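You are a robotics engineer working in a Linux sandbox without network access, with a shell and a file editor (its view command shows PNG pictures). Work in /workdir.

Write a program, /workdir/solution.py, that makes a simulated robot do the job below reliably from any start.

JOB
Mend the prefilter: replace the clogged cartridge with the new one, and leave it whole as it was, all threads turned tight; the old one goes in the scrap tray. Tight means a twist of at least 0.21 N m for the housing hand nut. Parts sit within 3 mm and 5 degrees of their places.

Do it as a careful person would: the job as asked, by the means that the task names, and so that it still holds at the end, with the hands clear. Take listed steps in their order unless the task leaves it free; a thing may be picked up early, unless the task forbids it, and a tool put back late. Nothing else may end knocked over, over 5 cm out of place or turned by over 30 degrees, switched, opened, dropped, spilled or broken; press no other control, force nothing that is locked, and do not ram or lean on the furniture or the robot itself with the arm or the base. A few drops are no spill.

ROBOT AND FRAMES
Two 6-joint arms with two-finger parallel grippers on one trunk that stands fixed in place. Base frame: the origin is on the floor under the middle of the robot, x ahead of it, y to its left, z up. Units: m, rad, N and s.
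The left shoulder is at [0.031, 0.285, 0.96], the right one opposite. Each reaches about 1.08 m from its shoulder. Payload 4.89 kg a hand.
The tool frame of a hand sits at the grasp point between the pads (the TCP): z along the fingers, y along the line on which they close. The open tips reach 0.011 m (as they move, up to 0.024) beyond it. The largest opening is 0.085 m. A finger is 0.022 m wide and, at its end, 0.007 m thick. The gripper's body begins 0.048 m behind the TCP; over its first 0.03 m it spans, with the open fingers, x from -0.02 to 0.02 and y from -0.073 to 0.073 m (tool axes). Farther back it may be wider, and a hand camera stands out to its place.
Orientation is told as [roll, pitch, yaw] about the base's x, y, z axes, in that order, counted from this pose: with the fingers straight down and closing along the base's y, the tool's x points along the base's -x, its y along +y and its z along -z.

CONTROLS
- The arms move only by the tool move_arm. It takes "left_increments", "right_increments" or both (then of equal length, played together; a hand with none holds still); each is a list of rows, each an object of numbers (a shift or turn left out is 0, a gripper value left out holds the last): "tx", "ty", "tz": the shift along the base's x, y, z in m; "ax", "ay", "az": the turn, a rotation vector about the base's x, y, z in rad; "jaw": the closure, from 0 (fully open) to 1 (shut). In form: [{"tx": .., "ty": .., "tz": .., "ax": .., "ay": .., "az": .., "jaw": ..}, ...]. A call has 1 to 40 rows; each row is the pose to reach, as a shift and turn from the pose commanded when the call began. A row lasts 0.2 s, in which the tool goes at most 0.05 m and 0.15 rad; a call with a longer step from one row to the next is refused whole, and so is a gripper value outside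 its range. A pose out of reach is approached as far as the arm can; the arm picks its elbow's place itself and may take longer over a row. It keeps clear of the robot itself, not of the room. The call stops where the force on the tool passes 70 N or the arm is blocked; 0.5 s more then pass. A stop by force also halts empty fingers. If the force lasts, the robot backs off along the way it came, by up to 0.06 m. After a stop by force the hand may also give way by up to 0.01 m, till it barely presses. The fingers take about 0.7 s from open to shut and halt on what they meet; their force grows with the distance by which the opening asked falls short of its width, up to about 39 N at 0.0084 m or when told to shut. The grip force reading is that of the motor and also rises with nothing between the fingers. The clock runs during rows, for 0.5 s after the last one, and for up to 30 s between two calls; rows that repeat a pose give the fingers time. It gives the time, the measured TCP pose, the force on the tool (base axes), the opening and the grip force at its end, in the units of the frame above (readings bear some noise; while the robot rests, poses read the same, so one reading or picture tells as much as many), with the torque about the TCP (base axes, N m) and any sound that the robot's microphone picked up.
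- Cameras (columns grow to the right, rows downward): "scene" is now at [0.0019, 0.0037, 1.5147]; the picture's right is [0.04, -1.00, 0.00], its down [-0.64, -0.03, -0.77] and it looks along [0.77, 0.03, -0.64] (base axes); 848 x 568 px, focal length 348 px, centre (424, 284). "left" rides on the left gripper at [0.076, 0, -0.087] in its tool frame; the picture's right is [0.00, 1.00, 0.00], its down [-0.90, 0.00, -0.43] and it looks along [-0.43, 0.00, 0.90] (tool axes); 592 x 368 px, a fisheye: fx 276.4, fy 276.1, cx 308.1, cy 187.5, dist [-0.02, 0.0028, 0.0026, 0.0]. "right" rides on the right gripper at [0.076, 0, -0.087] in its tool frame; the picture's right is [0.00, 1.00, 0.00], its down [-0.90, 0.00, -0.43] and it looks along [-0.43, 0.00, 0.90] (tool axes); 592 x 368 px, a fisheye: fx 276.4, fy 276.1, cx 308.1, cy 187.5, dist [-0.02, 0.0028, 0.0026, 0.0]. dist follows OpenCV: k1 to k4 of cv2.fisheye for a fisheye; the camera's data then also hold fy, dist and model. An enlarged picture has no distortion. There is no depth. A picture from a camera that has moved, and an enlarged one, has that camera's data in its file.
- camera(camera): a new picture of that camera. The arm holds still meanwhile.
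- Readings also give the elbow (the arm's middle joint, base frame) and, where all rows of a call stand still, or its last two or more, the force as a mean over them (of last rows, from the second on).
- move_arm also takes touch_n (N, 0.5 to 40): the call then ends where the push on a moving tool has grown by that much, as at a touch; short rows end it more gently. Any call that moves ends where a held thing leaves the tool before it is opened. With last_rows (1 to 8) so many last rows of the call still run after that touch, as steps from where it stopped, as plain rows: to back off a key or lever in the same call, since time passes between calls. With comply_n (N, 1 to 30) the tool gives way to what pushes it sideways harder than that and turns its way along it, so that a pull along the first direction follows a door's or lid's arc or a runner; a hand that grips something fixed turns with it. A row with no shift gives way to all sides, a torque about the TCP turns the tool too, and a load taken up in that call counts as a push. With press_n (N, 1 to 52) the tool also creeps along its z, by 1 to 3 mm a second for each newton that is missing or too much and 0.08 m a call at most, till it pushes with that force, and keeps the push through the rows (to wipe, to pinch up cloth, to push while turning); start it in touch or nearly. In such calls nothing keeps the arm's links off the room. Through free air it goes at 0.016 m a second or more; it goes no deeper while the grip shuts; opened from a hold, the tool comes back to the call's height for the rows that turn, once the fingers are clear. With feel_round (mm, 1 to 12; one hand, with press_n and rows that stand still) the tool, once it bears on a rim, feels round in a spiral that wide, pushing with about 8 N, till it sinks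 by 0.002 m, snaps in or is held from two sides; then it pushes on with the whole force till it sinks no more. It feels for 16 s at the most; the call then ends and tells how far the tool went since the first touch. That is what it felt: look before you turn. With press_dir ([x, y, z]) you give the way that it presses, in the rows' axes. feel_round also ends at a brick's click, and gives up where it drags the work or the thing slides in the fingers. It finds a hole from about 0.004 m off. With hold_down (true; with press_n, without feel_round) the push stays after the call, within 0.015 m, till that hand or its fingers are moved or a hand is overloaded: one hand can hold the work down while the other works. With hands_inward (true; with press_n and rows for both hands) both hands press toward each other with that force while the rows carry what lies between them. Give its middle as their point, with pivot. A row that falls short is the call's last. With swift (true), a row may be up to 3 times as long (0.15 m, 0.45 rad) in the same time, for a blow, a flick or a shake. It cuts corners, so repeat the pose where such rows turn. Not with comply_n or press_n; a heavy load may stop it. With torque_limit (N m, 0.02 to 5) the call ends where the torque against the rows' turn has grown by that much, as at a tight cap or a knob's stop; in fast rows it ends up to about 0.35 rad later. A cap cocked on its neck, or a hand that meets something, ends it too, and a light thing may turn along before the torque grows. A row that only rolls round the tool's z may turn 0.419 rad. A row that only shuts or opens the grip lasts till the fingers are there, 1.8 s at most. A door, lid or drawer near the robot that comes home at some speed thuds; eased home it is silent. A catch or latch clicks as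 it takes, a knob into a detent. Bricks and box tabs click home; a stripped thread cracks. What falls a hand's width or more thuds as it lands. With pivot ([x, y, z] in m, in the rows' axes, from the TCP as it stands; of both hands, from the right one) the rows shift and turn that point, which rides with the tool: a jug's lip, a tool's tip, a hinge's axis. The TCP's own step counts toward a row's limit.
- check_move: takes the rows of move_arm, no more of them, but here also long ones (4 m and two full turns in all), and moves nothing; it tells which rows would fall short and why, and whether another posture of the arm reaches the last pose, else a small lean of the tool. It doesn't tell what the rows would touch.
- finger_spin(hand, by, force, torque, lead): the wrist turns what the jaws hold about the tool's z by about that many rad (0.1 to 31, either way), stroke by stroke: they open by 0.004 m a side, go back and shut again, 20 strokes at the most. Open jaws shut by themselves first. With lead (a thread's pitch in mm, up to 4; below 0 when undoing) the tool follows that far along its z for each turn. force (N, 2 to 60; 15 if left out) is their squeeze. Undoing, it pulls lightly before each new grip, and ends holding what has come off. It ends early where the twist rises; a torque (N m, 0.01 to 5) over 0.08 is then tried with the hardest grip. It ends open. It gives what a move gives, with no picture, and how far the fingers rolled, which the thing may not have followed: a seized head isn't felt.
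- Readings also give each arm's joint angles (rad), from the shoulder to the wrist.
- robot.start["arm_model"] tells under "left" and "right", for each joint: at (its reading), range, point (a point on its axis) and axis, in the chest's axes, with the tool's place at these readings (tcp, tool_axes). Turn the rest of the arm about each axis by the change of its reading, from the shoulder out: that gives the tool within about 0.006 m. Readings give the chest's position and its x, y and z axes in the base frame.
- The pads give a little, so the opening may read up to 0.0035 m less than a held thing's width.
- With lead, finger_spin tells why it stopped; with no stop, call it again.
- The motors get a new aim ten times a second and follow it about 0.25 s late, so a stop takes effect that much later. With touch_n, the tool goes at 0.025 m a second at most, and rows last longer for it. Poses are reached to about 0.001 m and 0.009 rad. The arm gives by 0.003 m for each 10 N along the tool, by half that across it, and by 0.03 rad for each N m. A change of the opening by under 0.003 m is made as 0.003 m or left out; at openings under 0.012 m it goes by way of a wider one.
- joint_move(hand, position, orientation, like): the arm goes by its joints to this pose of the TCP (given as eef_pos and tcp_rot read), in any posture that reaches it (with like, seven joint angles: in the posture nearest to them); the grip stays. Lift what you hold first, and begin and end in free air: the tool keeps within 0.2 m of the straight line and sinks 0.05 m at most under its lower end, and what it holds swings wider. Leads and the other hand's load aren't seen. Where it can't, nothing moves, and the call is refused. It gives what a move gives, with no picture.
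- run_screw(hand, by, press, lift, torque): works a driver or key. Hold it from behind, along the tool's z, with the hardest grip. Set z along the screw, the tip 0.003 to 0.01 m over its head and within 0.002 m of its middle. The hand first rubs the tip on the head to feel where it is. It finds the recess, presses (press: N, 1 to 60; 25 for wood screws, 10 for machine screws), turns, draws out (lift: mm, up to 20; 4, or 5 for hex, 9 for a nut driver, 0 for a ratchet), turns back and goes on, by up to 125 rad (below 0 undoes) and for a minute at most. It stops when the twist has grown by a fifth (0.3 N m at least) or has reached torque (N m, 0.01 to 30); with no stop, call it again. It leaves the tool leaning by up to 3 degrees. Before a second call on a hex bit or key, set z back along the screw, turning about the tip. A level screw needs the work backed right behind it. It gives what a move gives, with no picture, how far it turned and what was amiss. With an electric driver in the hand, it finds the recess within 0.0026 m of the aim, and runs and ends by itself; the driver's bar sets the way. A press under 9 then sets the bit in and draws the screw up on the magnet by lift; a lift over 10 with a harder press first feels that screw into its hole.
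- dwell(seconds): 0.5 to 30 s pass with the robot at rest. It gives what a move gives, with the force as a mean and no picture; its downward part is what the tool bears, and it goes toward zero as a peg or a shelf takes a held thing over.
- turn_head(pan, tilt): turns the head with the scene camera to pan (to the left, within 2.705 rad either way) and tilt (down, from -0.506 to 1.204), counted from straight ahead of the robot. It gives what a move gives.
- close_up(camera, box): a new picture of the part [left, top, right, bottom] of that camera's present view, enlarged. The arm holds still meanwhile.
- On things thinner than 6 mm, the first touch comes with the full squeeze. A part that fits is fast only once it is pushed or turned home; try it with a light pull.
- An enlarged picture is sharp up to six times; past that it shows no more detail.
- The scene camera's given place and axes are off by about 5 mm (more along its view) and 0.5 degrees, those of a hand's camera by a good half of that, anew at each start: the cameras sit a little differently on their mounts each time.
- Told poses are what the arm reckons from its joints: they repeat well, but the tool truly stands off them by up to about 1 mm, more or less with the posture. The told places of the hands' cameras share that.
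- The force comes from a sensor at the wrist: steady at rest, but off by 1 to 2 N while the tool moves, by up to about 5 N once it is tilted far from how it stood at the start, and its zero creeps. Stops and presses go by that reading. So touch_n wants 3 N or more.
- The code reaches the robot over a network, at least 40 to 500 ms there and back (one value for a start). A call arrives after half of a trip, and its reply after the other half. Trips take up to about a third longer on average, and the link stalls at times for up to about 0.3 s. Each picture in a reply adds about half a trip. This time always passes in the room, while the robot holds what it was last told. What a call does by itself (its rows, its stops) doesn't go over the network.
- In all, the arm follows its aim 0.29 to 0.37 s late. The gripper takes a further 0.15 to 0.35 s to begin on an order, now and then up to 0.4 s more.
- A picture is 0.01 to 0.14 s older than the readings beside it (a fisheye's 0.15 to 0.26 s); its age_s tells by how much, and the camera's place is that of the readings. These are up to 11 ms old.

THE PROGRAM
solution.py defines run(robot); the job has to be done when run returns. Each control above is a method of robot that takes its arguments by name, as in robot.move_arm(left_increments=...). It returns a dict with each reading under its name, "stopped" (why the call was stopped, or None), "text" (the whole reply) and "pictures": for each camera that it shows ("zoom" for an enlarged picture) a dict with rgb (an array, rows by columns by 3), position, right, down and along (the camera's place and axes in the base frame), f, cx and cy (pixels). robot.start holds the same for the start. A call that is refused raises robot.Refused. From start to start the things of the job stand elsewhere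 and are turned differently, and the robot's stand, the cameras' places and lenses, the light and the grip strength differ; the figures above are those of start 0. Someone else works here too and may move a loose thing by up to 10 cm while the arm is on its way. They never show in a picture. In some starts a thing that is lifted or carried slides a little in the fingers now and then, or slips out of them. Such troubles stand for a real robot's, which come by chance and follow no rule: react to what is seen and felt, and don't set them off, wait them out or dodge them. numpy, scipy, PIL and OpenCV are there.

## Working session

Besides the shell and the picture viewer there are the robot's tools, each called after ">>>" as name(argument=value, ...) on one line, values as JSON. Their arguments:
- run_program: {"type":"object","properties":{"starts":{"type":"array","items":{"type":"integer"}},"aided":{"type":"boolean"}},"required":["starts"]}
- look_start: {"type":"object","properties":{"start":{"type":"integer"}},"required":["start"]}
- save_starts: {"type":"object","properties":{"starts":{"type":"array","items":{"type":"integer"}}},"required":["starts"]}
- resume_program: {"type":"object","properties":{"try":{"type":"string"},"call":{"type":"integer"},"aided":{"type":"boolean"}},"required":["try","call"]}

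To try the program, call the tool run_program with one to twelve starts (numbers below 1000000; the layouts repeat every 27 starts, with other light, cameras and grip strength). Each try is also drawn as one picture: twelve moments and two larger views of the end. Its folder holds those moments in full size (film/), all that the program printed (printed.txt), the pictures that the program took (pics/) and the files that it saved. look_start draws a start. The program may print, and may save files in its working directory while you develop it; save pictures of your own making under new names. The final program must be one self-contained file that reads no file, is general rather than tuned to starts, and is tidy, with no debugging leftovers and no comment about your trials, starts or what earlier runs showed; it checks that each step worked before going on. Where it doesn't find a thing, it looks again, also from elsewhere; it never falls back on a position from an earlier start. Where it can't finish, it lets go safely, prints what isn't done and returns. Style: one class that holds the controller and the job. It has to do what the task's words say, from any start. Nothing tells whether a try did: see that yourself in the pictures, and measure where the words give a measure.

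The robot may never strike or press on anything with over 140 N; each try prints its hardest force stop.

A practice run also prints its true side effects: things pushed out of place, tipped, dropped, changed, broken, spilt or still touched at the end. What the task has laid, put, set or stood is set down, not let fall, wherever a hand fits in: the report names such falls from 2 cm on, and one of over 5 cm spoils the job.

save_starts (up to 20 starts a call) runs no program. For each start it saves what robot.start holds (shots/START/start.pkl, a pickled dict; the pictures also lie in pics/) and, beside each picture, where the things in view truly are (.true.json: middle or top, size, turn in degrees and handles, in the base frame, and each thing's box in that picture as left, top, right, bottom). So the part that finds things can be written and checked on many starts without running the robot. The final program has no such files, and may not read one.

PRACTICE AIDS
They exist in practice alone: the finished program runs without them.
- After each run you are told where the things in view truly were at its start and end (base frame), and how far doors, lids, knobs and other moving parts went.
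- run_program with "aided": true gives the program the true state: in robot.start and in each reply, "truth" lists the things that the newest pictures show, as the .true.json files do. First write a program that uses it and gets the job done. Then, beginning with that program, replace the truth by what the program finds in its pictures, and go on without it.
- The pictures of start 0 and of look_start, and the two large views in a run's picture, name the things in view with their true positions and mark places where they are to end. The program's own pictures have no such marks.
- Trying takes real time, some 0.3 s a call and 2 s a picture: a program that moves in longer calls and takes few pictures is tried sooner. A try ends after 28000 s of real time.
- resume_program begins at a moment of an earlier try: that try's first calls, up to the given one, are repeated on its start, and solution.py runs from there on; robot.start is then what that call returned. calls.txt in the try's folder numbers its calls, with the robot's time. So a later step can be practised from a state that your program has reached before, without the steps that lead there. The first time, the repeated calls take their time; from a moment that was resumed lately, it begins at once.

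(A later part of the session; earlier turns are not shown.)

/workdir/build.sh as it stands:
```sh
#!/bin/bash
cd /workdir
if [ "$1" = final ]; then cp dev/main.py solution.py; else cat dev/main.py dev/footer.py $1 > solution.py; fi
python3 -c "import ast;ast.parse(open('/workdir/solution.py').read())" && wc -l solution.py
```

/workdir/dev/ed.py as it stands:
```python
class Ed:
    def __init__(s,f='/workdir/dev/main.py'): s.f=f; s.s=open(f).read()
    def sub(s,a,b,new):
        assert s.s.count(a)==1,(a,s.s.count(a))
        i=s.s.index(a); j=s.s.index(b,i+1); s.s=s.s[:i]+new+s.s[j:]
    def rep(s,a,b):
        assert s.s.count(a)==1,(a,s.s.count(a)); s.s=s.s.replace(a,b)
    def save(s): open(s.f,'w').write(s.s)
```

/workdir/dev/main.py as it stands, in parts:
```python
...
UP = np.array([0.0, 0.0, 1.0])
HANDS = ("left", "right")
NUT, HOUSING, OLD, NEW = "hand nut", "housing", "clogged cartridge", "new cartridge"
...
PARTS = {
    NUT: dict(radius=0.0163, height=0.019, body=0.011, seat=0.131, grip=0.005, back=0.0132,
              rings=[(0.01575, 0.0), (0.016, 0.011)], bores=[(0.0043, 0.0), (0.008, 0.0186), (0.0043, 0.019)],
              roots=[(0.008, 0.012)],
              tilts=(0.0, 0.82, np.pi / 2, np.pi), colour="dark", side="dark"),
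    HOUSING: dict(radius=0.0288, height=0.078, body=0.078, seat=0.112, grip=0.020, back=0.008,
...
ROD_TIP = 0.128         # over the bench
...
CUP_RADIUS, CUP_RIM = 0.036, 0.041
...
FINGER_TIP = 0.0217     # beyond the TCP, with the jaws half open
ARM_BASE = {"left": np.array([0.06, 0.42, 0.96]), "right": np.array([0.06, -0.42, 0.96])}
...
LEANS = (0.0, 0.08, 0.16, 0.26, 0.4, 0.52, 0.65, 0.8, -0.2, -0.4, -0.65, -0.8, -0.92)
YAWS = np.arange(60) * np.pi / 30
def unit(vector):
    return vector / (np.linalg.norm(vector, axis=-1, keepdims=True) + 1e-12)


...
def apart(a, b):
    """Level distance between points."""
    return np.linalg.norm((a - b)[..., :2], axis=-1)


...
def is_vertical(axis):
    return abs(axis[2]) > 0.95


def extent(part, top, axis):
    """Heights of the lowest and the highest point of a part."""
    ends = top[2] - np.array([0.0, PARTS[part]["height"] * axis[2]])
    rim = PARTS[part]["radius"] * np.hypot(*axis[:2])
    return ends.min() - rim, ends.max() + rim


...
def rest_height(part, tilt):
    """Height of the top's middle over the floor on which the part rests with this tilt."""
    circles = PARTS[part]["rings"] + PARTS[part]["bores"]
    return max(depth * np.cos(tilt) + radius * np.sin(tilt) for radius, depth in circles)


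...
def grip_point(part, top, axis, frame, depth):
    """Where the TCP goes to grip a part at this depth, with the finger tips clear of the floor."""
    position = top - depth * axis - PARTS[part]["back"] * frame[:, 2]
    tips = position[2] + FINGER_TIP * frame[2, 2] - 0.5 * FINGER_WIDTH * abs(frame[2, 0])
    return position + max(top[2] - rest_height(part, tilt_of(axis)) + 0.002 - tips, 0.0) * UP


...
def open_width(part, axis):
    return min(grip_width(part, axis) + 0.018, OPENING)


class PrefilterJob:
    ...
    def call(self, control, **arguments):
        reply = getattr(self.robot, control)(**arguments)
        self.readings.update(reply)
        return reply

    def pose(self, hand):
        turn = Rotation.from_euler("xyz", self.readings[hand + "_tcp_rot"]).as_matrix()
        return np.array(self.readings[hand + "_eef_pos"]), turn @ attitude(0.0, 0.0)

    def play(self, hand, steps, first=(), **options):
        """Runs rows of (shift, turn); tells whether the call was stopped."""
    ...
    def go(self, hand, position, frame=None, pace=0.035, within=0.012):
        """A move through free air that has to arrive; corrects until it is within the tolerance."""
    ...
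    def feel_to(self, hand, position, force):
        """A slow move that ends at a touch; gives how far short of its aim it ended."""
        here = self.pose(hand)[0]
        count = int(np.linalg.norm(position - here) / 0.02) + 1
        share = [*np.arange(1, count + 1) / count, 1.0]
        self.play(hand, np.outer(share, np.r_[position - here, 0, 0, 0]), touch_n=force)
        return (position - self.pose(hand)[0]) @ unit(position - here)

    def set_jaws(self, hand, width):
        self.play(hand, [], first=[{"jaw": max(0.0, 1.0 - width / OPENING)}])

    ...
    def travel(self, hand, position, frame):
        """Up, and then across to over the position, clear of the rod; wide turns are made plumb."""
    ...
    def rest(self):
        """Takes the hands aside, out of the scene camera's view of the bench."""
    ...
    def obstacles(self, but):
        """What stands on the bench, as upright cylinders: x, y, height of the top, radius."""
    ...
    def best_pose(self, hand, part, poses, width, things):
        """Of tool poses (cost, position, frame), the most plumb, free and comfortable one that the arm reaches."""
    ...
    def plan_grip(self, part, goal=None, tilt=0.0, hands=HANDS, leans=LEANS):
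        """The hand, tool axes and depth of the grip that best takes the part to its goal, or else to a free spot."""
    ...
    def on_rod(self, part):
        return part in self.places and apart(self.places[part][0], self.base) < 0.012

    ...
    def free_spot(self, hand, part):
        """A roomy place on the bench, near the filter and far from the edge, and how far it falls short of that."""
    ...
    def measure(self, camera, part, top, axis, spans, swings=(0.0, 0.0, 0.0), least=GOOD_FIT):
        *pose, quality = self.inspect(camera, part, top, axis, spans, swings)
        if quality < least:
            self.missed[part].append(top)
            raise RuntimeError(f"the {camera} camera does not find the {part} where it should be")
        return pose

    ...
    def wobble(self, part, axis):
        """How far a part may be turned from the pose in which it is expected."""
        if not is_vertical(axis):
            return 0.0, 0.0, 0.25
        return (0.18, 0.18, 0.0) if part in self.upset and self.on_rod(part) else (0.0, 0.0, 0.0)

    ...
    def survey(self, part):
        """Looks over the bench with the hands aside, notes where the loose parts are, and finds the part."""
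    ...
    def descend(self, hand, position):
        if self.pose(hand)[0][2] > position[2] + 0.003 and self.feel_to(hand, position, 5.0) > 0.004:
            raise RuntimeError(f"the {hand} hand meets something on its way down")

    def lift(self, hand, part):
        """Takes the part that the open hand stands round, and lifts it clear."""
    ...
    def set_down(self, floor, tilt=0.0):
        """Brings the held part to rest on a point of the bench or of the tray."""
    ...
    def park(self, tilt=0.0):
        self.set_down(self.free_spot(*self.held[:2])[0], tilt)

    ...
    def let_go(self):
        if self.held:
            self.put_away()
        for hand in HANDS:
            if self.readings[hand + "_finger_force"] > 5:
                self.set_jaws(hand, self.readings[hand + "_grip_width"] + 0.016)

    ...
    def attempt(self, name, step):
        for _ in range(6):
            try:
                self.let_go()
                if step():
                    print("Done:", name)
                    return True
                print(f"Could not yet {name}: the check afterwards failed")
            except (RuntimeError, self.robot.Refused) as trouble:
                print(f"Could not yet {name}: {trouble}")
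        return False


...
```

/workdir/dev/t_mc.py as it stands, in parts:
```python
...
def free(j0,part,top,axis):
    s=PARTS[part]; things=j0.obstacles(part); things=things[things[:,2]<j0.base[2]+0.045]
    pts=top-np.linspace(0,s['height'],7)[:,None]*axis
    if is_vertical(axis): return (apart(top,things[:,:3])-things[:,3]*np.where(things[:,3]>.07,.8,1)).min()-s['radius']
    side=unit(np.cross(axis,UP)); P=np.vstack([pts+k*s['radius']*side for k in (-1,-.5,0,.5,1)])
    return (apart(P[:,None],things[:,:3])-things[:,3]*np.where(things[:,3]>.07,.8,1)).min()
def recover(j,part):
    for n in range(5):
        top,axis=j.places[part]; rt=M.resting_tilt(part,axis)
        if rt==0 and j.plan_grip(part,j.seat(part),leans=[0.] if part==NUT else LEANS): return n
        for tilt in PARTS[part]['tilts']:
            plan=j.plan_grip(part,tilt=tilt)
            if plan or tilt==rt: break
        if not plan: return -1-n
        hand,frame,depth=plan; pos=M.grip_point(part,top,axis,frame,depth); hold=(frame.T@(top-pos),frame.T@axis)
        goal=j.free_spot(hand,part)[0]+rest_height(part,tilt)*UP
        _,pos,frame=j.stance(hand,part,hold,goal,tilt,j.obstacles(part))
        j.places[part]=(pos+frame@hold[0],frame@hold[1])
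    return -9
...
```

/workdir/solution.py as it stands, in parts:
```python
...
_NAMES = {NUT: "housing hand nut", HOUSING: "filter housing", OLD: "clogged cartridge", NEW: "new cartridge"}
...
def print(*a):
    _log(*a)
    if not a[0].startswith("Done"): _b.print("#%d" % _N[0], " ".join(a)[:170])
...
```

View /workdir/v/a.png

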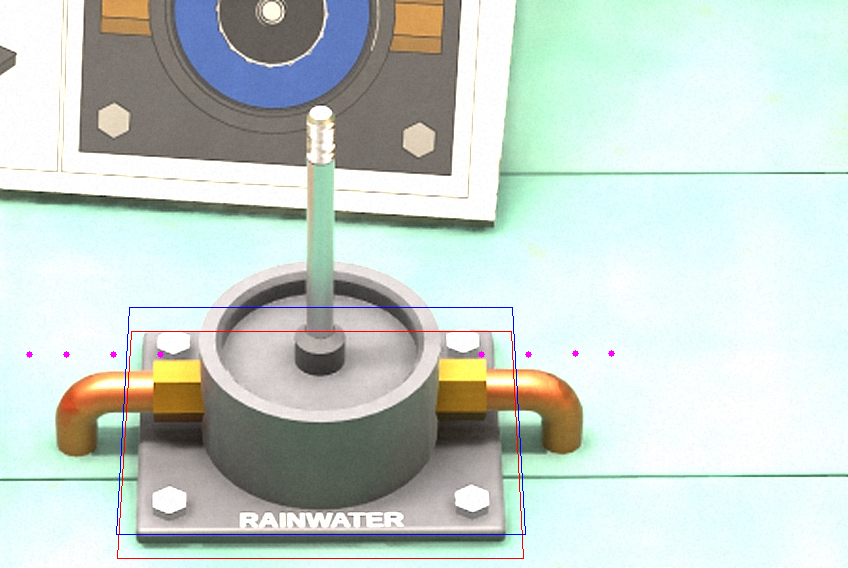

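```bash
cd /workdir && python3 - <<'E'
import sys; sys.path.insert(0,'dev')
from ed import Ed
e=Ed()
e.sub('''        things = [(self.base + 0.012 * UP, 0.075)''','''        for height in np.geomspace''','''        things = [(self.base + CUP_RIM * UP, CUP_RADIUS)]
        for along in np.linspace(-1.0, 1.0, 11):
            things.append((self.base + 0.073 * along * self.pipes + 0.031 * UP, 0.009))
            for across in np.linspace(-0.036, 0.036, 7)[:, None] * np.cross(UP, self.pipes):
                things.append((self.base + 0.046 * along * self.pipes + across + 0.008 * UP, 0.01))
''')
e.rep('''        drawback += 20 * np.maximum(apart(points, ARM_BASE[hand]) - 0.83, 0.0)
''','''        for name in {hand, self.nearer_hand()} if part == NUT else {hand}:
            drawback += 20 * np.maximum(apart(points, ARM_BASE[name]) - 0.83, 0.0)
''')
e.rep('''    def seat(self, part):
''','''    def nearer_hand(self):
        return min(HANDS, key=lambda hand: apart(self.base, ARM_BASE[hand]))

    def seat(self, part):
''')
e.rep('''        hand = min(HANDS, key=lambda name: apart(rough, ARM_BASE[name]))
''','''        hand = self.nearer_hand()
''')
e.sub('''    def approach(self, part, plan):''','''        if not is_vertical(axis):
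            frame = Rot''','''    def hover(self, hand, part, position, frame):
        """Stops the open hand over a position, clear of the part, and measures the part from there."""
        top, axis = self.places[part]
        fixed = self.on_rod(part)
        height = max(extent(part, top, axis)[1], self.base[2] + ROD_TIP * fixed) + 0.04
        self.set_jaws(hand, open_width(part, frame.T @ axis))
        self.travel(hand, position, frame)
        self.descend(hand, np.r_[position[:2], height])
        spans = (0.01, 0.01, 0.01) if fixed else (0.016, 0.016, 0.003)
        return self.measure(hand, part, top, axis, spans, self.wobble(part, axis))

    def approach(self, part, plan):
        """Brings an open hand round the part, looking again on the way; gives the hand."""
        if not plan:
            raise RuntimeError(f"no grip gets at the {part}")
        hand, frame, depth = plan
        top, axis = self.places[part]
        seen, turned = self.hover(hand, part, grip_point(part, top, axis, frame, depth), frame)
''')
e.rep('''        self.go(hand, np.r_[position[:2], hover], frame, within=0.002)
''','''        self.go(hand, np.r_[position[:2], self.pose(hand)[0][2]], frame, within=0.002)
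''')
e.rep('''        swings = np.minimum(swings, 0.05)
''','''        swings = np.minimum(self.wobble(part, axis), 0.05)
''')
e.rep('''                break
        self.lift(self.approach(part, plan), part)
        self.park(tilt)
''','''                break
        if plan:
            self.lift(self.approach(part, plan), part)
            self.park(tilt)
        else:
            self.drag_free(part)

    def drag_free(self, part):
        """Draws a part that no grip gets at towards the open, under the tips of the shut fingers."""
        top, axis = self.places[part]
        things = self.obstacles(part)
        ends = top - np.outer([0.0, 0.5, 1.0], PARTS[part]["body"] * axis)
        crest = np.r_[ends[1, :2], extent(part, top, axis)[1]]
        room = sum((apart(ends[:, None] + reach * BEARINGS[:, None, None], things[:, :3]) - things[:, 3]).min((1, 2))
                   for reach in (0.3 * DRAG, DRAG))
        way = BEARINGS[np.argmax(room - 0.005 * BEARINGS[:, 0] * np.sign(crest[0] - self.base[0]))]
        frames = itertools.starmap(attitude, itertools.product(YAWS, LEANS))
        poses = [(abs(way @ frame[:, 1]), crest - FINGER_TIP * frame[:, 2], frame) for frame in frames]
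        plans = {hand: self.best_pose(hand, part, poses, 0.0, things) for hand in HANDS}
        hand = min(HANDS, key=lambda name: plans[name][0])
        _, position, frame = plans[hand]
        if position is None:
            self.missed[part].append(top)
            raise RuntimeError(f"the {part} is out of reach")
        position = position + (self.hover(hand, part, position, frame)[0] - top) * [1, 1, 0] - 0.003 * way
        self.set_jaws(hand, 0.0)
        self.go(hand, position + 0.012 * UP, frame)
        self.feel_to(hand, position - 0.006 * UP, 3.0)
        self.play(hand, np.linspace(np.zeros(6), np.r_[DRAG * way, 0, 0, 0], 16), press_n=3, press_dir=[0, 0, -1])
        self.upset.add(part)
''')
e.rep('''YAWS = np.arange(60) * np.pi / 30
''','''YAWS = np.arange(60) * np.pi / 30
BEARINGS = np.c_[np.cos(YAWS), np.sin(YAWS), np.zeros_like(YAWS)]
''')
e.rep('''np.c_[np.cos(YAWS), np.sin(YAWS), 0 * YAWS][::5]''','''BEARINGS[::5]''')
e.rep('''            axes = np.c_[np.sin(tilt) * np.cos(YAWS), np.sin(tilt) * np.sin(YAWS), np.cos(tilt) + 0 * YAWS][::3]
''','''            axes = np.sin(tilt) * BEARINGS[::3] + np.cos(tilt) * UP
''')
e.rep('''SLIDE = 0.026 ''','''DRAG = 0.035            # how far a wedged part is drawn out
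SLIDE = 0.026 ''')
e.save()
E
awk 'length>120 {print FILENAME": "FNR": "length}' dev/main.py; ./build.sh
python3 dev/mkresume.py 030_start112:103 && cat >> solution.py <<'E'

def _state(job, part):
    for t in job.call("camera", camera="scene")["truth"]:
        if t["name"] == _NAMES[part]: print("TRUE %s %s tilt %s" % (part, t["centre"], t.get("tilt")))
def _place(job, part, xy, tilt, yaw=None):
    job.survey(part)
    goal = np.r_[xy, job.base[2]]
    plan = job.plan_grip(part, goal + rest_height(part, tilt) * UP, tilt)
    job.lift(job.approach(part, plan), part); job.set_down(goal, tilt); job.upset.add(part); job.rest()
def _test(job):
    def drag(part):
        job.survey(part); _state(job, part); job.drag_free(part); job.rest(); _state(job, part)
    for f in (lambda: drag(NUT), lambda: _place(job, NUT, job.base[:2] + [0.03, -0.10], 0.82), lambda: drag(NUT),
              lambda: _place(job, NEW, job.base[:2] + [-0.06, -0.16], np.pi / 2), lambda: drag(NEW), lambda: drag(NEW)):
        try: f()
        except (RuntimeError, job.robot.Refused) as t: print("ERR " + str(t)); job.let_go()
PrefilterJob.run = _test
E
```

```text
1251 solution.py
1283 solution.py
030_start112:103 252.9 [0.7499, -0.0604, 0.7404] 4 set()
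```

>>> resume_program(try="030_start112", call=103, aided=true)

```text
start 112: the program ran to its end; ended at 602 s after 175 calls; force stops 0; side effects: none; picture: runs/033_start112/film.png
truly, at the start (base frame, m): new cartridge middle [0.853, -0.268, 0.772], turned 123.0 degrees; filter housing middle [0.75, -0.06, 0.813], turned -90.0 degrees; housing hand nut middle [0.75, -0.06, 0.861], turned -90.0 degrees; scrap tray inside top [0.733, 0.195, 0.744], turned 37.0 degrees; scrap tray middle [0.733, 0.195, 0.755], turned -53.0 degrees
truly, at the end (base frame, m): new cartridge middle [0.624, -0.232, 0.761], turned 102.0 degrees; filter housing middle [0.771, -0.324, 0.779], turned -114.0 degrees; housing hand nut middle [0.796, -0.181, 0.749], turned -78.0 degrees; clogged cartridge middle [0.75, -0.06, 0.806], turned -90.0 degrees; scrap tray inside top [0.733, 0.195, 0.744], turned 37.0 degrees
#5 TRUE hand nut [0.786, -0.204, 0.749] tilt 0
#16 TRUE hand nut [0.755, -0.221, 0.749] tilt 0
#67 TRUE hand nut [0.782, -0.162, 0.752] tilt 47
#78 TRUE hand nut [0.796, -0.181, 0.749] tilt 0
#130 TRUE new cartridge [0.693, -0.225, 0.761] tilt 90
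#141 TRUE new cartridge [0.658, -0.233, 0.761] tilt 90
#160 TRUE new cartridge [0.658, -0.233, 0.761] tilt 90
#171 TRUE new cartridge [0.624, -0.232, 0.761] tilt 90
```

```bash
cd /workdir && grep "drag_free" runs/033_start112/log.txt | grep -v "hover" | cut -c1-210; grep -c leant runs/033_start112/log.txt; python3 - <<'E'
import sys; sys.path.insert(0,'dev')
from ed import Ed
e=Ed()
e.sub('''        room = sum((apart(ends''','''        frames = itertools.starmap''','''        drawn = ends + np.multiply.outer([0.3 * DRAG, DRAG], BEARINGS)[:, :, None]
        room = (apart(drawn[..., None, :], things[:, :3]) - things[:, 3]).min((2, 3))
        spot = self.free_spot(self.nearer_hand(), part)[0]
        way = BEARINGS[np.argmax(np.minimum(room, 0.05).sum(0) + 0.005 * BEARINGS @ unit(spot - crest))]
''')
e.save()
s=open('dev/t_mc.py').read()
s=s.replace("        if not plan: return -1-n\n","""        if not plan:
            if not hasattr(j,'drag_free'): return -1-n
            rec=[]
            j.missed={p:[] for p in PARTS}; j.hover=lambda h,p,pos,f: j.places[p]
            j.set_jaws=j.go=j.feel_to=lambda *a,**k: None; j.play=lambda h,rows,**k: rec.append(rows[-1][:3])
            try: j.drag_free(part)
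            except RuntimeError: return -1-n
            way=rec[0]*0.7
            if part==NUT and rt==0.82: top,axis=np.r_[top[:2],j.base[2]+.019],UP
            j.places[part]=(top+way,axis); print('      drag',np.round(way,3)[:2],'gap %.3f'%free(j0,part,top+way,axis)); continue
""").replace("range(5):\n        top","range(6):\n        top")
open('dev/t_mc.py','w').write(s)
E
(timeout 560 python3 dev/t_mc.py main 1 90 > /tmp/mc_a.txt 2>&1 &  timeout 560 python3 dev/t_mc.py main 2 90 > /tmp/mc_b.txt 2>&1; wait); grep -c -- "->" /tmp/mc_[ab].txt; cat /tmp/mc_[ab].txt | grep -c drag;  cat /tmp/mc_[ab].txt | awk '/drag/{d=d" "$0;next} /-> -/{print $0, substr(d,1,130)} {d=""}' | tr -s ' '
```

```text
#10 273.7 drag_free>set_jaws R p[0.7865,-0.2041,0.7999] r[-0.002,0.0,0.213] F[0.9,0.0,0.2] Tz0.02 w0.0
#11 275.2 drag_free>go R p[0.788,-0.2023,0.7926] r[-0.002,0.0,0.213] F[0.3,-0.3,-0.4] Tz0.01 w0.0
#12 276.9 drag_free>feel_to R p[0.7883,-0.202,0.783] r[-0.002,0.0,0.213] F[0.3,-0.4,1.0] Tz0.01 w0.0 STOP stopped in row 2 (right hand): the force on the tool changed by as much as was asked; the 
#13 281.0 drag_free R p[0.7575,-0.2194,0.7828] r[-0.002,-0.002,0.213] F[0.9,0.3,2.7] Tz0.01 w0.0
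#72 407.5 drag_free>set_jaws R p[0.7791,-0.1605,0.8127] r[0.002,0.002,0.0] F[0.2,-0.2,0.0] Tz0.03 w0.0
#73 409.0 drag_free>go R p[0.778,-0.1578,0.8048] r[0.002,0.002,0.0] F[-0.3,-1.0,-0.2] Tz0.04 w0.0
#74 410.7 drag_free>feel_to R p[0.7783,-0.1578,0.7932] r[0.002,0.0,0.0] F[-0.3,0.0,1.0] Tz0.02 w0.0 STOP stopped in row 2 (right hand): the force on the tool changed by as much as was asked; the 
#75 414.9 drag_free R p[0.7991,-0.1859,0.7831] r[0.002,0.002,0.0] F[-0.5,-0.1,2.5] Tz0.02 w0.0
#135 535.9 drag_free>set_jaws R p[0.693,-0.2252,0.8238] r[0.0,-0.004,0.103] F[0.3,0.2,-0.1] Tz0.03 w0.0
#136 537.5 drag_free>go R p[0.6953,-0.2243,0.8174] r[0.002,0.005,0.112] F[0.5,-0.5,0.7] Tz0.02 w0.0
#137 539.3 drag_free>feel_to R p[0.6955,-0.2242,0.8052] r[0.002,0.005,0.112] F[0.1,0.5,0.5] Tz0.02 w0.0 STOP stopped in row 2 (right hand): the force on the tool changed by as much as was asked; the 
#138 543.4 drag_free R p[0.6618,-0.2319,0.8053] r[0.002,0.002,0.112] F[2.2,0.4,4.5] Tz0.03 w0.0
#165 589.0 drag_free>set_jaws R p[0.6592,-0.2336,0.8242] r[0.002,0.0,-0.001] F[0.0,-0.3,0.1] Tz0.03 w0.0
#166 590.5 drag_free>go R p[0.6613,-0.2338,0.8179] r[0.002,0.0,-0.001] F[-0.3,-0.5,0.7] Tz0.03 w0.0
#167 592.3 drag_free>feel_to R p[0.6617,-0.2327,0.8052] r[0.002,0.0,-0.001] F[0.2,0.0,0.6] Tz0.02 w0.0 STOP stopped in row 2 (right hand): the force on the tool changed by as much as was asked; the 
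#168 596.4 drag_free R p[0.6268,-0.2324,0.8053] r[0.002,0.0,-0.001] F[0.9,-0.4,2.6] Tz0.01 w0.0
0
/tmp/mc_a.txt:90
/tmp/mc_b.txt:90
32
12 119 new cartridge tilt 1.6 yaw 3.5 [ 0.09 -0.24] [0.8 0.04] gap -0.000 -> -1 0s 
41 111 hand nut tilt 0.0 yaw 3.9 [0.22 0.01] [ 0.85 -0.06] gap 0.007 -> -1 0s 
88 113 housing tilt 3.1 yaw 0.7 [ 0.21 -0.08] [0.85 0.09] gap 0.003 -> -1 1s 
```

```bash
cd /workdir && ls && wc -l dev/main.py && awk 'length>120' dev/main.py | wc -l && cat build.sh && cat dev/mkresume.py && sed -n 1,400p dev/main.py
```

```text
build.sh
col.py
dev
lib_head.py
mont.py
pics
runs
sheet.py
shots
solution.py
start0
t1.py
tab.py
v
vis.py
1189 dev/main.py
0
#!/bin/bash
cd /workdir
if [ "$1" = final ]; then cp dev/main.py solution.py; else cat dev/main.py dev/footer.py $1 > solution.py; fi
python3 -c "import ast;ast.parse(open('/workdir/solution.py').read())" && wc -l solution.py
"""mkresume.py run:call[:up] ... -> solution.py that goes on from any of these calls (up: only stand the part up)"""
import sys,re,subprocess
CASES={}
for arg in sys.argv[1:]:
    run,call,*mode=arg.split(':'); call=int(call)
    L=open('/workdir/runs/%s/log.txt'%run).read().split('\n')
    k=next(i for i,l in enumerate(L) if l.startswith('#%d '%call)); err={}; done=0
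    for l in L[:k]:
        m=re.search(r'calibrate (\w+) (\[.*?\]) base (\[.*?\])',l)
        if m: err[m[1]]=eval(m[2]); base=eval(m[3])
        done+=l.startswith('Done')
    up=set()
    for l in L[:k+2]:
        m=re.search(r'TEST DROP (.*?) row|the (hand nut|housing|new cartridge|clogged cartridge) has slipped',l)
        if m: up={m[1] or m[2]}
    t=float(next(l for l in open('/workdir/runs/%s/calls.txt'%run) if l.startswith('%d '%call)).split()[1])
    CASES[t]=(base,err,done,up,bool(mode)); print(arg,t,base,done,up)
open('/workdir/dev/resume_extra.py','w').write(f'''

def run(robot):
    start = dict(robot.start); start["pictures"] = {{}}
    start.update({{k: v for k, v in robot.dwell(seconds=0.5).items() if k != "pictures"}})
    CASES = {CASES}
    base, err, done, up, only = CASES[min(CASES, key=lambda t: abs(t + 1.2 - start["time_s"]))]
    _log("case", base, start["time_s"])
    for name in ("scene", *HANDS):
        start["pictures"][name] = robot.camera(camera=name)["pictures"][name]
    class R:
        def __getattr__(s, k): return start if k == "start" else getattr(robot, k)
    job = PrefilterJob(R())
    job.base = np.array(base); job.upset = up
    job.camera_errors.update({{k: np.array(v) * 1e-3 for k, v in err.items()}})
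    on = [OLD, HOUSING, NUT][:max(5 - done, 0)] if done < 5 else [NEW, HOUSING][:done - 5]
    job.places = {{p: (job.seat(p), UP) for p in on}}
    count, attempt = [0], job.attempt
    def attempt2(name, step):
        count[0] += 1
        return True if count[0] <= done else attempt(name, step)
    job.attempt = attempt2
    if only:
        part = list(up)[0]
        attempt("stand up", lambda: _upright(job, part)); job.rest()
    else:
        job.run()
def _upright(job, part):
    for _ in range(4):
        job.survey(part)
        if resting_tilt(part, job.places[part][1]) == 0 and not job.in_tray(part) and job.plan_grip(part, job.seat(part), leans=[0.0] if part == NUT else LEANS): return True
        job.stand_up(part)
''')
subprocess.run(['/workdir/build.sh','dev/resume_extra.py'])
"""Changes the cartridge of the prefilter.

The nut and the housing are taken off and stood on the bench, the clogged cartridge goes to the
scrap tray, and the new cartridge, the housing and the nut go back over the centre rod.
A part's pose is the middle of its top face and its axis, which points from foot to top.
"""
import itertools

import cv2
import numpy as np
from scipy.optimize import least_squares
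from scipy.spatial.transform import Rotation
from scipy.stats import siegelslopes

UP = np.array([0.0, 0.0, 1.0])
HANDS = ("left", "right")
NUT, HOUSING, OLD, NEW = "hand nut", "housing", "clogged cartridge", "new cartridge"

# body: length of the wide part; seat: height of the top over the bench when fitted; grip: how far from
# an end it is gripped; back: how far the TCP stays behind that point; rings, bores, roots: radius and
# depth of the circular edges on the mantle, on the end faces and round the foot of a collar;
# tilts: the ways it can rest on the bench; colour: of its outline; side: of its mantle.
CARTRIDGE = dict(radius=0.0216, height=0.064, body=0.064, seat=0.098, grip=0.018, back=0.008,
                 rings=[(0.0218, 0.0), (0.0218, 0.008), (0.0218, 0.056), (0.0218, 0.064)],
                 bores=[(0.0046, 0.0), (0.008, 0.064)], tilts=(0.0, np.pi / 2, np.pi))
PARTS = {
    NUT: dict(radius=0.0163, height=0.019, body=0.011, seat=0.131, grip=0.005, back=0.0132,
              rings=[(0.01575, 0.0), (0.016, 0.011)], bores=[(0.0043, 0.0), (0.008, 0.0186), (0.0043, 0.019)],
              roots=[(0.008, 0.012)],
              tilts=(0.0, 0.82, np.pi / 2, np.pi), colour="dark", side="dark"),
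    HOUSING: dict(radius=0.0288, height=0.078, body=0.078, seat=0.112, grip=0.020, back=0.008,
                  rings=[(0.0288, 0.0), (0.0288, 0.0046), (0.0288, 0.078)], bores=[(0.0045, 0.0), (0.0255, 0.078)],
                  tilts=(0.0, np.pi / 2, np.pi), colour="blue", side="blue"),
    OLD: dict(CARTRIDGE, colour="soiled", side="brown"),
    NEW: dict(CARTRIDGE, colour="white", side="white"),
}
ROD_TIP = 0.128         # over the bench
THREAD_LENGTH = 0.0085  # the nut rides this far over its seat before the thread takes it
CUP_RADIUS, CUP_RIM = 0.036, 0.041
TRAY_FLOOR, TRAY_RIM = 0.004, 0.030
LEAFLET_HEIGHT, LEAFLET_SLOPE = 0.27, 0.5
PITCH = 0.00125
STROKE = 5.4            # rad, one sweep of the wrist
TWIST = 0.40            # N m, about twice what counts as tight
GOOD_FIT = 0.54         # share of a part's edges that a picture has to show

OPENING = 0.085
FINGER_WIDTH = 0.022
FINGER_TIP = 0.0217     # beyond the TCP, with the jaws half open
ARM_BASE = {"left": np.array([0.06, 0.42, 0.96]), "right": np.array([0.06, -0.42, 0.96])}
OUTWARD = {"left": 1.0, "right": -1.0}
ARM_SPAN, WRIST_SIDE, WRIST_LINK, TOOL_LENGTH = 0.808, 0.134, 0.100, 0.242
MOST_LEAN, MOST_ROLL = 0.95, 2.75
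WRIST_RADII = (0.06, 0.06, 0.075)
MOST_ASIDE = 0.54       # the wrist joints stay this near the filter, and so off the walls
CARRY_PACE = 0.012      # m in a row, with a part in the hand
DRAG = 0.035            # how far a wedged part is drawn out
SLIDE = 0.026           # room for a part to slide down in the fingers
LEANS = (0.0, 0.08, 0.16, 0.26, 0.4, 0.52, 0.65, 0.8, -0.2, -0.4, -0.65, -0.8, -0.92)
YAWS = np.arange(60) * np.pi / 30
BEARINGS = np.c_[np.cos(YAWS), np.sin(YAWS), np.zeros_like(YAWS)]


def unit(vector):
    return vector / (np.linalg.norm(vector, axis=-1, keepdims=True) + 1e-12)


def ramp(value, low, high):
    return np.clip((value - low) / (high - low), 0.0, 1.0)


def apart(a, b):
    """Level distance between points."""
    return np.linalg.norm((a - b)[..., :2], axis=-1)


def grid(centre, spans, step):
    ticks = [np.arange(-round(span / step), round(span / step) + 1) * step for span in spans]
    return centre + np.stack(np.meshgrid(*ticks, indexing="ij"), -1)


def attitude(yaw, lean):
    """Tool axes with the fingers closing level and leaning from plumb towards the direction yaw."""
    return Rotation.from_euler("ZY", [yaw, -lean]).as_matrix() @ np.diag([-1.0, 1.0, -1.0])


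def yaw_of(frame):
    return np.arctan2(-frame[0, 1], frame[1, 1])


def is_vertical(axis):
    return abs(axis[2]) > 0.95


def extent(part, top, axis):
    """Heights of the lowest and the highest point of a part."""
    ends = top[2] - np.array([0.0, PARTS[part]["height"] * axis[2]])
    rim = PARTS[part]["radius"] * np.hypot(*axis[:2])
    return ends.min() - rim, ends.max() + rim


def tilt_of(axis):
    return np.arccos(np.clip(axis[2], -1.0, 1.0))


def resting_tilt(part, axis):
    return min(PARTS[part]["tilts"], key=lambda tilt: abs(tilt - tilt_of(axis)))


def rest_height(part, tilt):
    """Height of the top's middle over the floor on which the part rests with this tilt."""
    circles = PARTS[part]["rings"] + PARTS[part]["bores"]
    return max(depth * np.cos(tilt) + radius * np.sin(tilt) for radius, depth in circles)


def grips(part, axis):
    """The tool's yaws and the depth from the top for each way to grip a part: round its mantle, or by its ends."""
    spec = PARTS[part]
    depths = (spec["grip"], spec["body"] - spec["grip"])
    depths = depths[:1] if axis[2] > 0.5 else depths[1:] if axis[2] < -0.5 else depths
    if is_vertical(axis):
        return [(YAWS, depths[0])]
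    heading = np.arctan2(axis[1], axis[0])
    ways = [([heading + turn], depth) for turn in (0.0, np.pi) for depth in depths]
    if abs(axis[2]) < 0.2:
        ways += [([heading + turn], spec["height"] / 2) for turn in (np.pi / 2, -np.pi / 2)]
    return ways


def grip_point(part, top, axis, frame, depth):
    """Where the TCP goes to grip a part at this depth, with the finger tips clear of the floor."""
    position = top - depth * axis - PARTS[part]["back"] * frame[:, 2]
    tips = position[2] + FINGER_TIP * frame[2, 2] - 0.5 * FINGER_WIDTH * abs(frame[2, 0])
    return position + max(top[2] - rest_height(part, tilt_of(axis)) + 0.002 - tips, 0.0) * UP


def by_ends(axis):
    """Whether the fingers close on the end faces of a part that has this axis in the tool's axes."""
    return abs(axis[1]) > 0.7


def grip_width(part, axis):
    return PARTS[part]["height"] if by_ends(axis) else 2 * PARTS[part]["radius"]


def open_width(part, axis):
    return min(grip_width(part, axis) + 0.018, OPENING)


class PrefilterJob:
    def __init__(self, robot):
        self.robot = robot
        self.readings = dict(robot.start)
        self.lenses = {name: (robot.start["pictures"][name], self.mount(name)) for name in ("scene", *HANDS)}
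        self.camera_errors = {name: np.zeros(3) for name in self.lenses}
        self.base = None        # the point of the bench top under the rod
        self.pipes = None       # their direction
        self.tray = None        # corners of its rim
        self.bench = None       # points of the bench top, the free room round each, and its distance from the edge
        self.leaflet = []       # points along its foot
        self.places = {}        # part -> (top, axis) as last seen
        self.held = None        # (hand, part, top and axis in the tool's axes)
        self.swivel = 0.0       # how far the housing has been turned about its axis
        self.upset = set()      # parts that have fallen, and may be any way up
        self.missed = {part: [] for part in PARTS}  # sightings that a hand could not confirm

    # ------------------------------------------------------------------ moving

    def call(self, control, **arguments):
        reply = getattr(self.robot, control)(**arguments)
        self.readings.update(reply)
        return reply

    def pose(self, hand):
        turn = Rotation.from_euler("xyz", self.readings[hand + "_tcp_rot"]).as_matrix()
        return np.array(self.readings[hand + "_eef_pos"]), turn @ attitude(0.0, 0.0)

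    def play(self, hand, steps, first=(), **options):
        """Runs rows of (shift, turn); tells whether the call was stopped."""
        rows = [dict(zip(("tx", "ty", "tz", "ax", "ay", "az"), map(float, step))) for step in steps]
        stopped = self.call("move_arm", **{hand + "_increments": [*first, *rows]}, **options)["stopped"]
        if self.held and "left the tool" in (stopped or ""):
            part, self.held = self.held[1], None
            self.upset.add(part)
            raise RuntimeError(f"the {part} has slipped out of the fingers")
        return bool(stopped)

    def move(self, hand, position, frame=None, pace=0.035, **options):
        """A straight move that starts and ends softly; tells whether it was stopped."""
        here, now = self.pose(hand)
        turn = np.zeros(3) if frame is None else Rotation.from_matrix(frame @ now.T).as_rotvec()
        pace = CARRY_PACE if self.held else pace
        count = int(max(np.linalg.norm(position - here) / pace, np.linalg.norm(turn) / 0.105)) + 1
        share = np.linspace(0.0, 1.0, min(count, 38) + 1)[1:]
        share = share - 0.35 * np.sin(2 * np.pi * share) / (2 * np.pi)
        return self.play(hand, np.outer([*share, 1.0, 1.0], np.r_[position - here, turn]), **options)

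    def go(self, hand, position, frame=None, pace=0.035, within=0.012):
        """A move through free air that has to arrive; corrects until it is within the tolerance."""
        for _ in range(3):
            if self.move(hand, position, frame, pace):
                raise RuntimeError(f"the {hand} arm was stopped: {self.readings['stopped']}")
            miss = np.linalg.norm(self.pose(hand)[0] - position)
            if miss < within:
                return
        if miss > max(within, 0.003):
            raise RuntimeError(f"the {hand} arm falls {miss * 1000:.0f} mm short")

    def feel_to(self, hand, position, force):
        """A slow move that ends at a touch; gives how far short of its aim it ended."""
        here = self.pose(hand)[0]
        count = int(np.linalg.norm(position - here) / 0.02) + 1
        share = [*np.arange(1, count + 1) / count, 1.0]
        self.play(hand, np.outer(share, np.r_[position - here, 0, 0, 0]), touch_n=force)
        return (position - self.pose(hand)[0]) @ unit(position - here)

    def set_jaws(self, hand, width):
        self.play(hand, [], first=[{"jaw": max(0.0, 1.0 - width / OPENING)}])

    def rise(self, hand, height):
        here = self.pose(hand)[0]
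        if here[2] < height - 0.003:
            self.go(hand, np.r_[here[:2], height], pace=0.025)

    def travel(self, hand, position, frame):
        """Up, and then across to over the position, clear of the rod; wide turns are made plumb."""
        now = self.pose(hand)[1]
        height = max(self.travel_height(now, self.held), self.travel_height(frame, self.held))
        self.rise(hand, height)
        here, goal = self.pose(hand)[0], np.r_[position[:2], max(height, position[2])]
        yaws = yaw_of(now), yaw_of(frame)
        turn = self.wrist(hand, goal, attitude(yaws[1], 0.0))[1] - self.wrist(hand, here, attitude(yaws[0], 0.0))[1]
        if abs(turn) > 1.5:
            here[1] = self.base[1] + np.clip(here[1] - self.base[1], 0.16 - MOST_ASIDE, MOST_ASIDE - 0.16)
            shares = np.linspace(0.0, 1.0, int(abs(turn) / 2.6) + 2)
            for share in shares[1:] if is_vertical(now[:, 2]) else shares:
                self.go(hand, here, attitude(yaws[0] + share * turn, 0.0), within=0.15)
        self.go(hand, goal, frame)

    def travel_height(self, frame, held):
        lowest = min(extent(held[1], frame @ held[2], frame @ held[3])[0] - SLIDE, -0.045) if held else -0.055
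        return self.base[2] + ROD_TIP - lowest

    def rest(self):
        """Takes the hands aside, out of the scene camera's view of the bench."""
        for hand in HANDS:
            aside = ARM_BASE[hand] + [0.45, -0.03 * OUTWARD[hand], 0.16]
            if np.linalg.norm(self.pose(hand)[0] - aside) > 0.02:
                if self.base is None:
                    self.go(hand, aside, attitude(0.0, 0.0))
                else:
                    self.travel(hand, aside, attitude(0.0, 0.0))

    # ------------------------------------------------------------------ planning

    @staticmethod
    def wrist(hand, position, frame):
        """Spare reach of the arm at a tool pose, the roll of its last joint, and where its three wrist joints are."""
        centre = position - TOOL_LENGTH * frame[:, 2] - ARM_BASE[hand]
        heading = np.arctan2(centre[1], centre[0]) + OUTWARD[hand] * np.arcsin(WRIST_SIDE / np.hypot(*centre[:2]))
        normal = np.array([-np.sin(heading), np.cos(heading), 0.0])
        link = unit(np.cross(frame[:, 2], normal))
        joint = centre - WRIST_LINK * link - (centre @ normal) * normal
        joints = ARM_BASE[hand] + [centre, centre - WRIST_LINK * link, joint]
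        return ARM_SPAN - np.linalg.norm(joint), np.arctan2(link @ -frame[:, 1], link @ -frame[:, 0]), joints

    def obstacles(self, but):
        """What stands on the bench, as upright cylinders: x, y, height of the top, radius."""
        things = [(self.base + CUP_RIM * UP, CUP_RADIUS)]
        for along in np.linspace(-1.0, 1.0, 11):
            things.append((self.base + 0.073 * along * self.pipes + 0.031 * UP, 0.009))
            for across in np.linspace(-0.036, 0.036, 7)[:, None] * np.cross(UP, self.pipes):
                things.append((self.base + 0.046 * along * self.pipes + across + 0.008 * UP, 0.01))
        for height in np.geomspace(0.01, LEAFLET_HEIGHT, 10):
            things += [(foot + [LEAFLET_SLOPE * height, 0.0, height], 0.003) for foot in self.leaflet]
        if not self.on_rod(but):
            things.append((self.base + ROD_TIP * UP, 0.005))
        for part, (top, axis) in self.places.items():
            if part != but and not (self.on_rod(part) and self.on_rod(but)):
                ends = (top, top - PARTS[part]["height"] * axis)
                things += [(np.r_[end[:2], extent(part, top, axis)[1]], PARTS[part]["radius"]) for end in ends]
        for a, b in zip(self.tray, np.roll(self.tray, 1, 0)):
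            things += [(point, 0.004) for point in np.linspace(a, b, 15)]
        return np.array([[*top, radius] for top, radius in things])

    def clearance(self, position, frame, width, joints, things):
        """The least gaps from the gripper and the wrist, taken as a set of balls, to the things and to the bench."""
        finger = [(0.006, width / 2 + 0.003, 0.016, 0.006), (-0.006, width / 2 + 0.003, 0.016, 0.006),
                  (0.0, width / 2 + 0.003, -0.002, 0.012), (0.0, width / 2 + 0.012, -0.026, 0.016),
                  (0.0, 0.05, -0.062, 0.025)]
        balls = np.array([*finger, *np.multiply(finger, [1, -1, 1, 1]), (0.0, 0.0, -0.09, 0.04),
                          (0.0, 0.0, -0.15, 0.05), (0.08, 0.0, -0.097, 0.03), (0.045, 0.0, -0.12, 0.03)])
        centres, radii = np.vstack([position + balls[:, :3] @ frame.T, joints]), np.r_[balls[:, 3], WRIST_RADII]
        beside = np.maximum(apart(centres[:, None], things[:, :3]) - things[:, 3], 0.0)
        above = np.maximum(centres[:, 2:] - things[:, 2], 0.0)
        return (np.hypot(beside, above).min(1) - radii).min(), (centres[:, 2] - radii).min() - self.base[2]

    def best_pose(self, hand, part, poses, width, things):
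        """Of tool poses (cost, position, frame), the most plumb, free and comfortable one that the arm reaches."""
        best = (np.inf, None, None)
        for cost, position, frame in poses:
            lean = tilt_of(-frame[:, 2])
            spare, roll, joints = self.wrist(hand, position, frame)
            if lean > MOST_LEAN or np.abs(joints[:, 1] - self.base[1]).max() > MOST_ASIDE:
                continue
            high = np.r_[position[:2], self.base[2] + ROD_TIP + max(PARTS[part]["height"], 0.04) + SLIDE - 0.008]
            spare = min(spare, self.wrist(hand, high, frame)[0])
            cost += abs(roll) + 3 * lean * (1 + lean) + ramp(spare, 0.04, 0.0)
            if cost < best[0] and spare > 0 and abs(roll) < MOST_ROLL:
                gap, over_bench = self.clearance(position, frame, width, joints, things)
                cost += 3 * ramp(gap, 0.015, 0.0) + 500 * max(-gap, 0.0)
                if cost < best[0] and gap > -0.003 and over_bench > 0.0:
                    best = (cost, position, frame)
        return best

    def stance(self, hand, part, hold, top, tilt, things, wanted_yaw=None):
        """The best tool pose with the part, held as given, at top; a tilted part shows its top to the robot."""
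        point, axis = hold
        if by_ends(axis):
            leans = (0.0, 0.4, -0.4) if tilt == np.pi / 2 else ()
        else:
            leans = {np.arctan2(-axis[0], -axis[2]) + turn for turn in (tilt, -tilt)}
        poses = []
        for frame in itertools.starmap(attitude, itertools.product(YAWS, leans)):
            level = frame @ axis * [1, 1, 0]
            cost = 8 * (np.sin(tilt) + level @ unit(top - ARM_BASE[hand]))
            if wanted_yaw is not None:
                cost += 6 * abs(np.sin((yaw_of(frame) - wanted_yaw) / 2))
            poses.append((cost, top + 0.5 * PARTS[part]["body"] * level - frame @ point, frame))
        return self.best_pose(hand, part, poses, open_width(part, axis), things)

    def plan_grip(self, part, goal=None, tilt=0.0, hands=HANDS, leans=LEANS):
        """The hand, tool axes and depth of the grip that best takes the part to its goal, or else to a free spot."""
        top, axis = self.places[part]
        things = self.obstacles(part)
        best = (np.inf, None)
        for hand in hands:
            spot, drawback = self.free_spot(hand, part)
            place, drawback = (spot + rest_height(part, tilt) * UP, drawback) if goal is None else (goal, 0.0)
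            for lean, (yaws, depth) in itertools.product(leans, grips(part, axis)):
                frames = [attitude(yaw, lean) for yaw in yaws]
                poses = [(30 * depth, grip_point(part, top, axis, frame, depth), frame) for frame in frames]
                cost, position, frame = self.best_pose(hand, part, poses, open_width(part, frames[0].T @ axis), things)
                if cost < best[0]:
                    hold = (frame.T @ (top - position), frame.T @ axis)
                    cost += self.stance(hand, part, hold, place, tilt, things)[0]
                    cost += apart(top, ARM_BASE[hand]) + apart(top, place) + 2 * drawback
                    if cost < best[0]:
                        best = (cost, (hand, frame, depth))
        return best[1]

    def on_rod(self, part):
        return part in self.places and apart(self.places[part][0], self.base) < 0.012

    def nearer_hand(self):
        return min(HANDS, key=lambda hand: apart(self.base, ARM_BASE[hand]))

    def seat(self, part):
        return self.base + PARTS[part]["seat"] * UP

    def free_spot(self, hand, part):
        """A roomy place on the bench, near the filter and far from the edge, and how far it falls short of that."""
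        points, room, inland = self.bench
        room = room - PARTS[part]["radius"]
        drawback = 8 * np.maximum(0.05 - room, 0.0) + 3 * np.maximum(0.2 - inland, 0.0) + 10 * (room < 0.02)
        for name in {hand, self.nearer_hand()} if part == NUT else {hand}:
            drawback += 20 * np.maximum(apart(points, ARM_BASE[name]) - 0.83, 0.0)
        drawback += 10 * (apart(points, self.base) > MOST_ASIDE - 0.14)
        best = np.argmin(drawback + apart(points, self.base))
        return points[best], drawback[best]

    # ------------------------------------------------------------------ pictures

    def mount(self, camera):
        return (np.zeros(3), np.eye(3)) if camera == "scene" else self.pose(camera)

    def lens(self, camera):
        """The data that a picture of this camera would have now."""
        view, (origin, axes) = self.lenses[camera]
        position, frame = self.mount(camera)
        turn = frame @ axes.T
        return dict(view, position=position + turn @ (view["position"] - origin),
                    **{name: turn @ view[name] for name in ("right", "down", "along")})

    def look(self, camera, points=None):
        """A picture, enlarged round the points if any are given, with the camera's known error taken out."""
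        if points is None:
            view = self.call("camera", camera=camera)["pictures"][camera]
            self.lenses[camera] = (view, self.mount(camera))
        else:
            lens = self.lens(camera)
            pixels = self.project(lens, points).reshape(-1, 2)
            size = np.array(lens["rgb"].shape[1::-1])
            low = np.clip(pixels.min(0), 0, size - 60)
            high = np.clip(pixels.max(0), low + 50, size)
            view = self.call("close_up", camera=camera, box=[int(edge) for edge in (*low, *high)])["pictures"]["zoom"]
        error = self.mount(camera)[1] @ self.camera_errors[camera]
        return dict(view, position=view["position"] - error, colours=self.colours(view["rgb"]))

    def calibrate(self, camera, seen, known):
```

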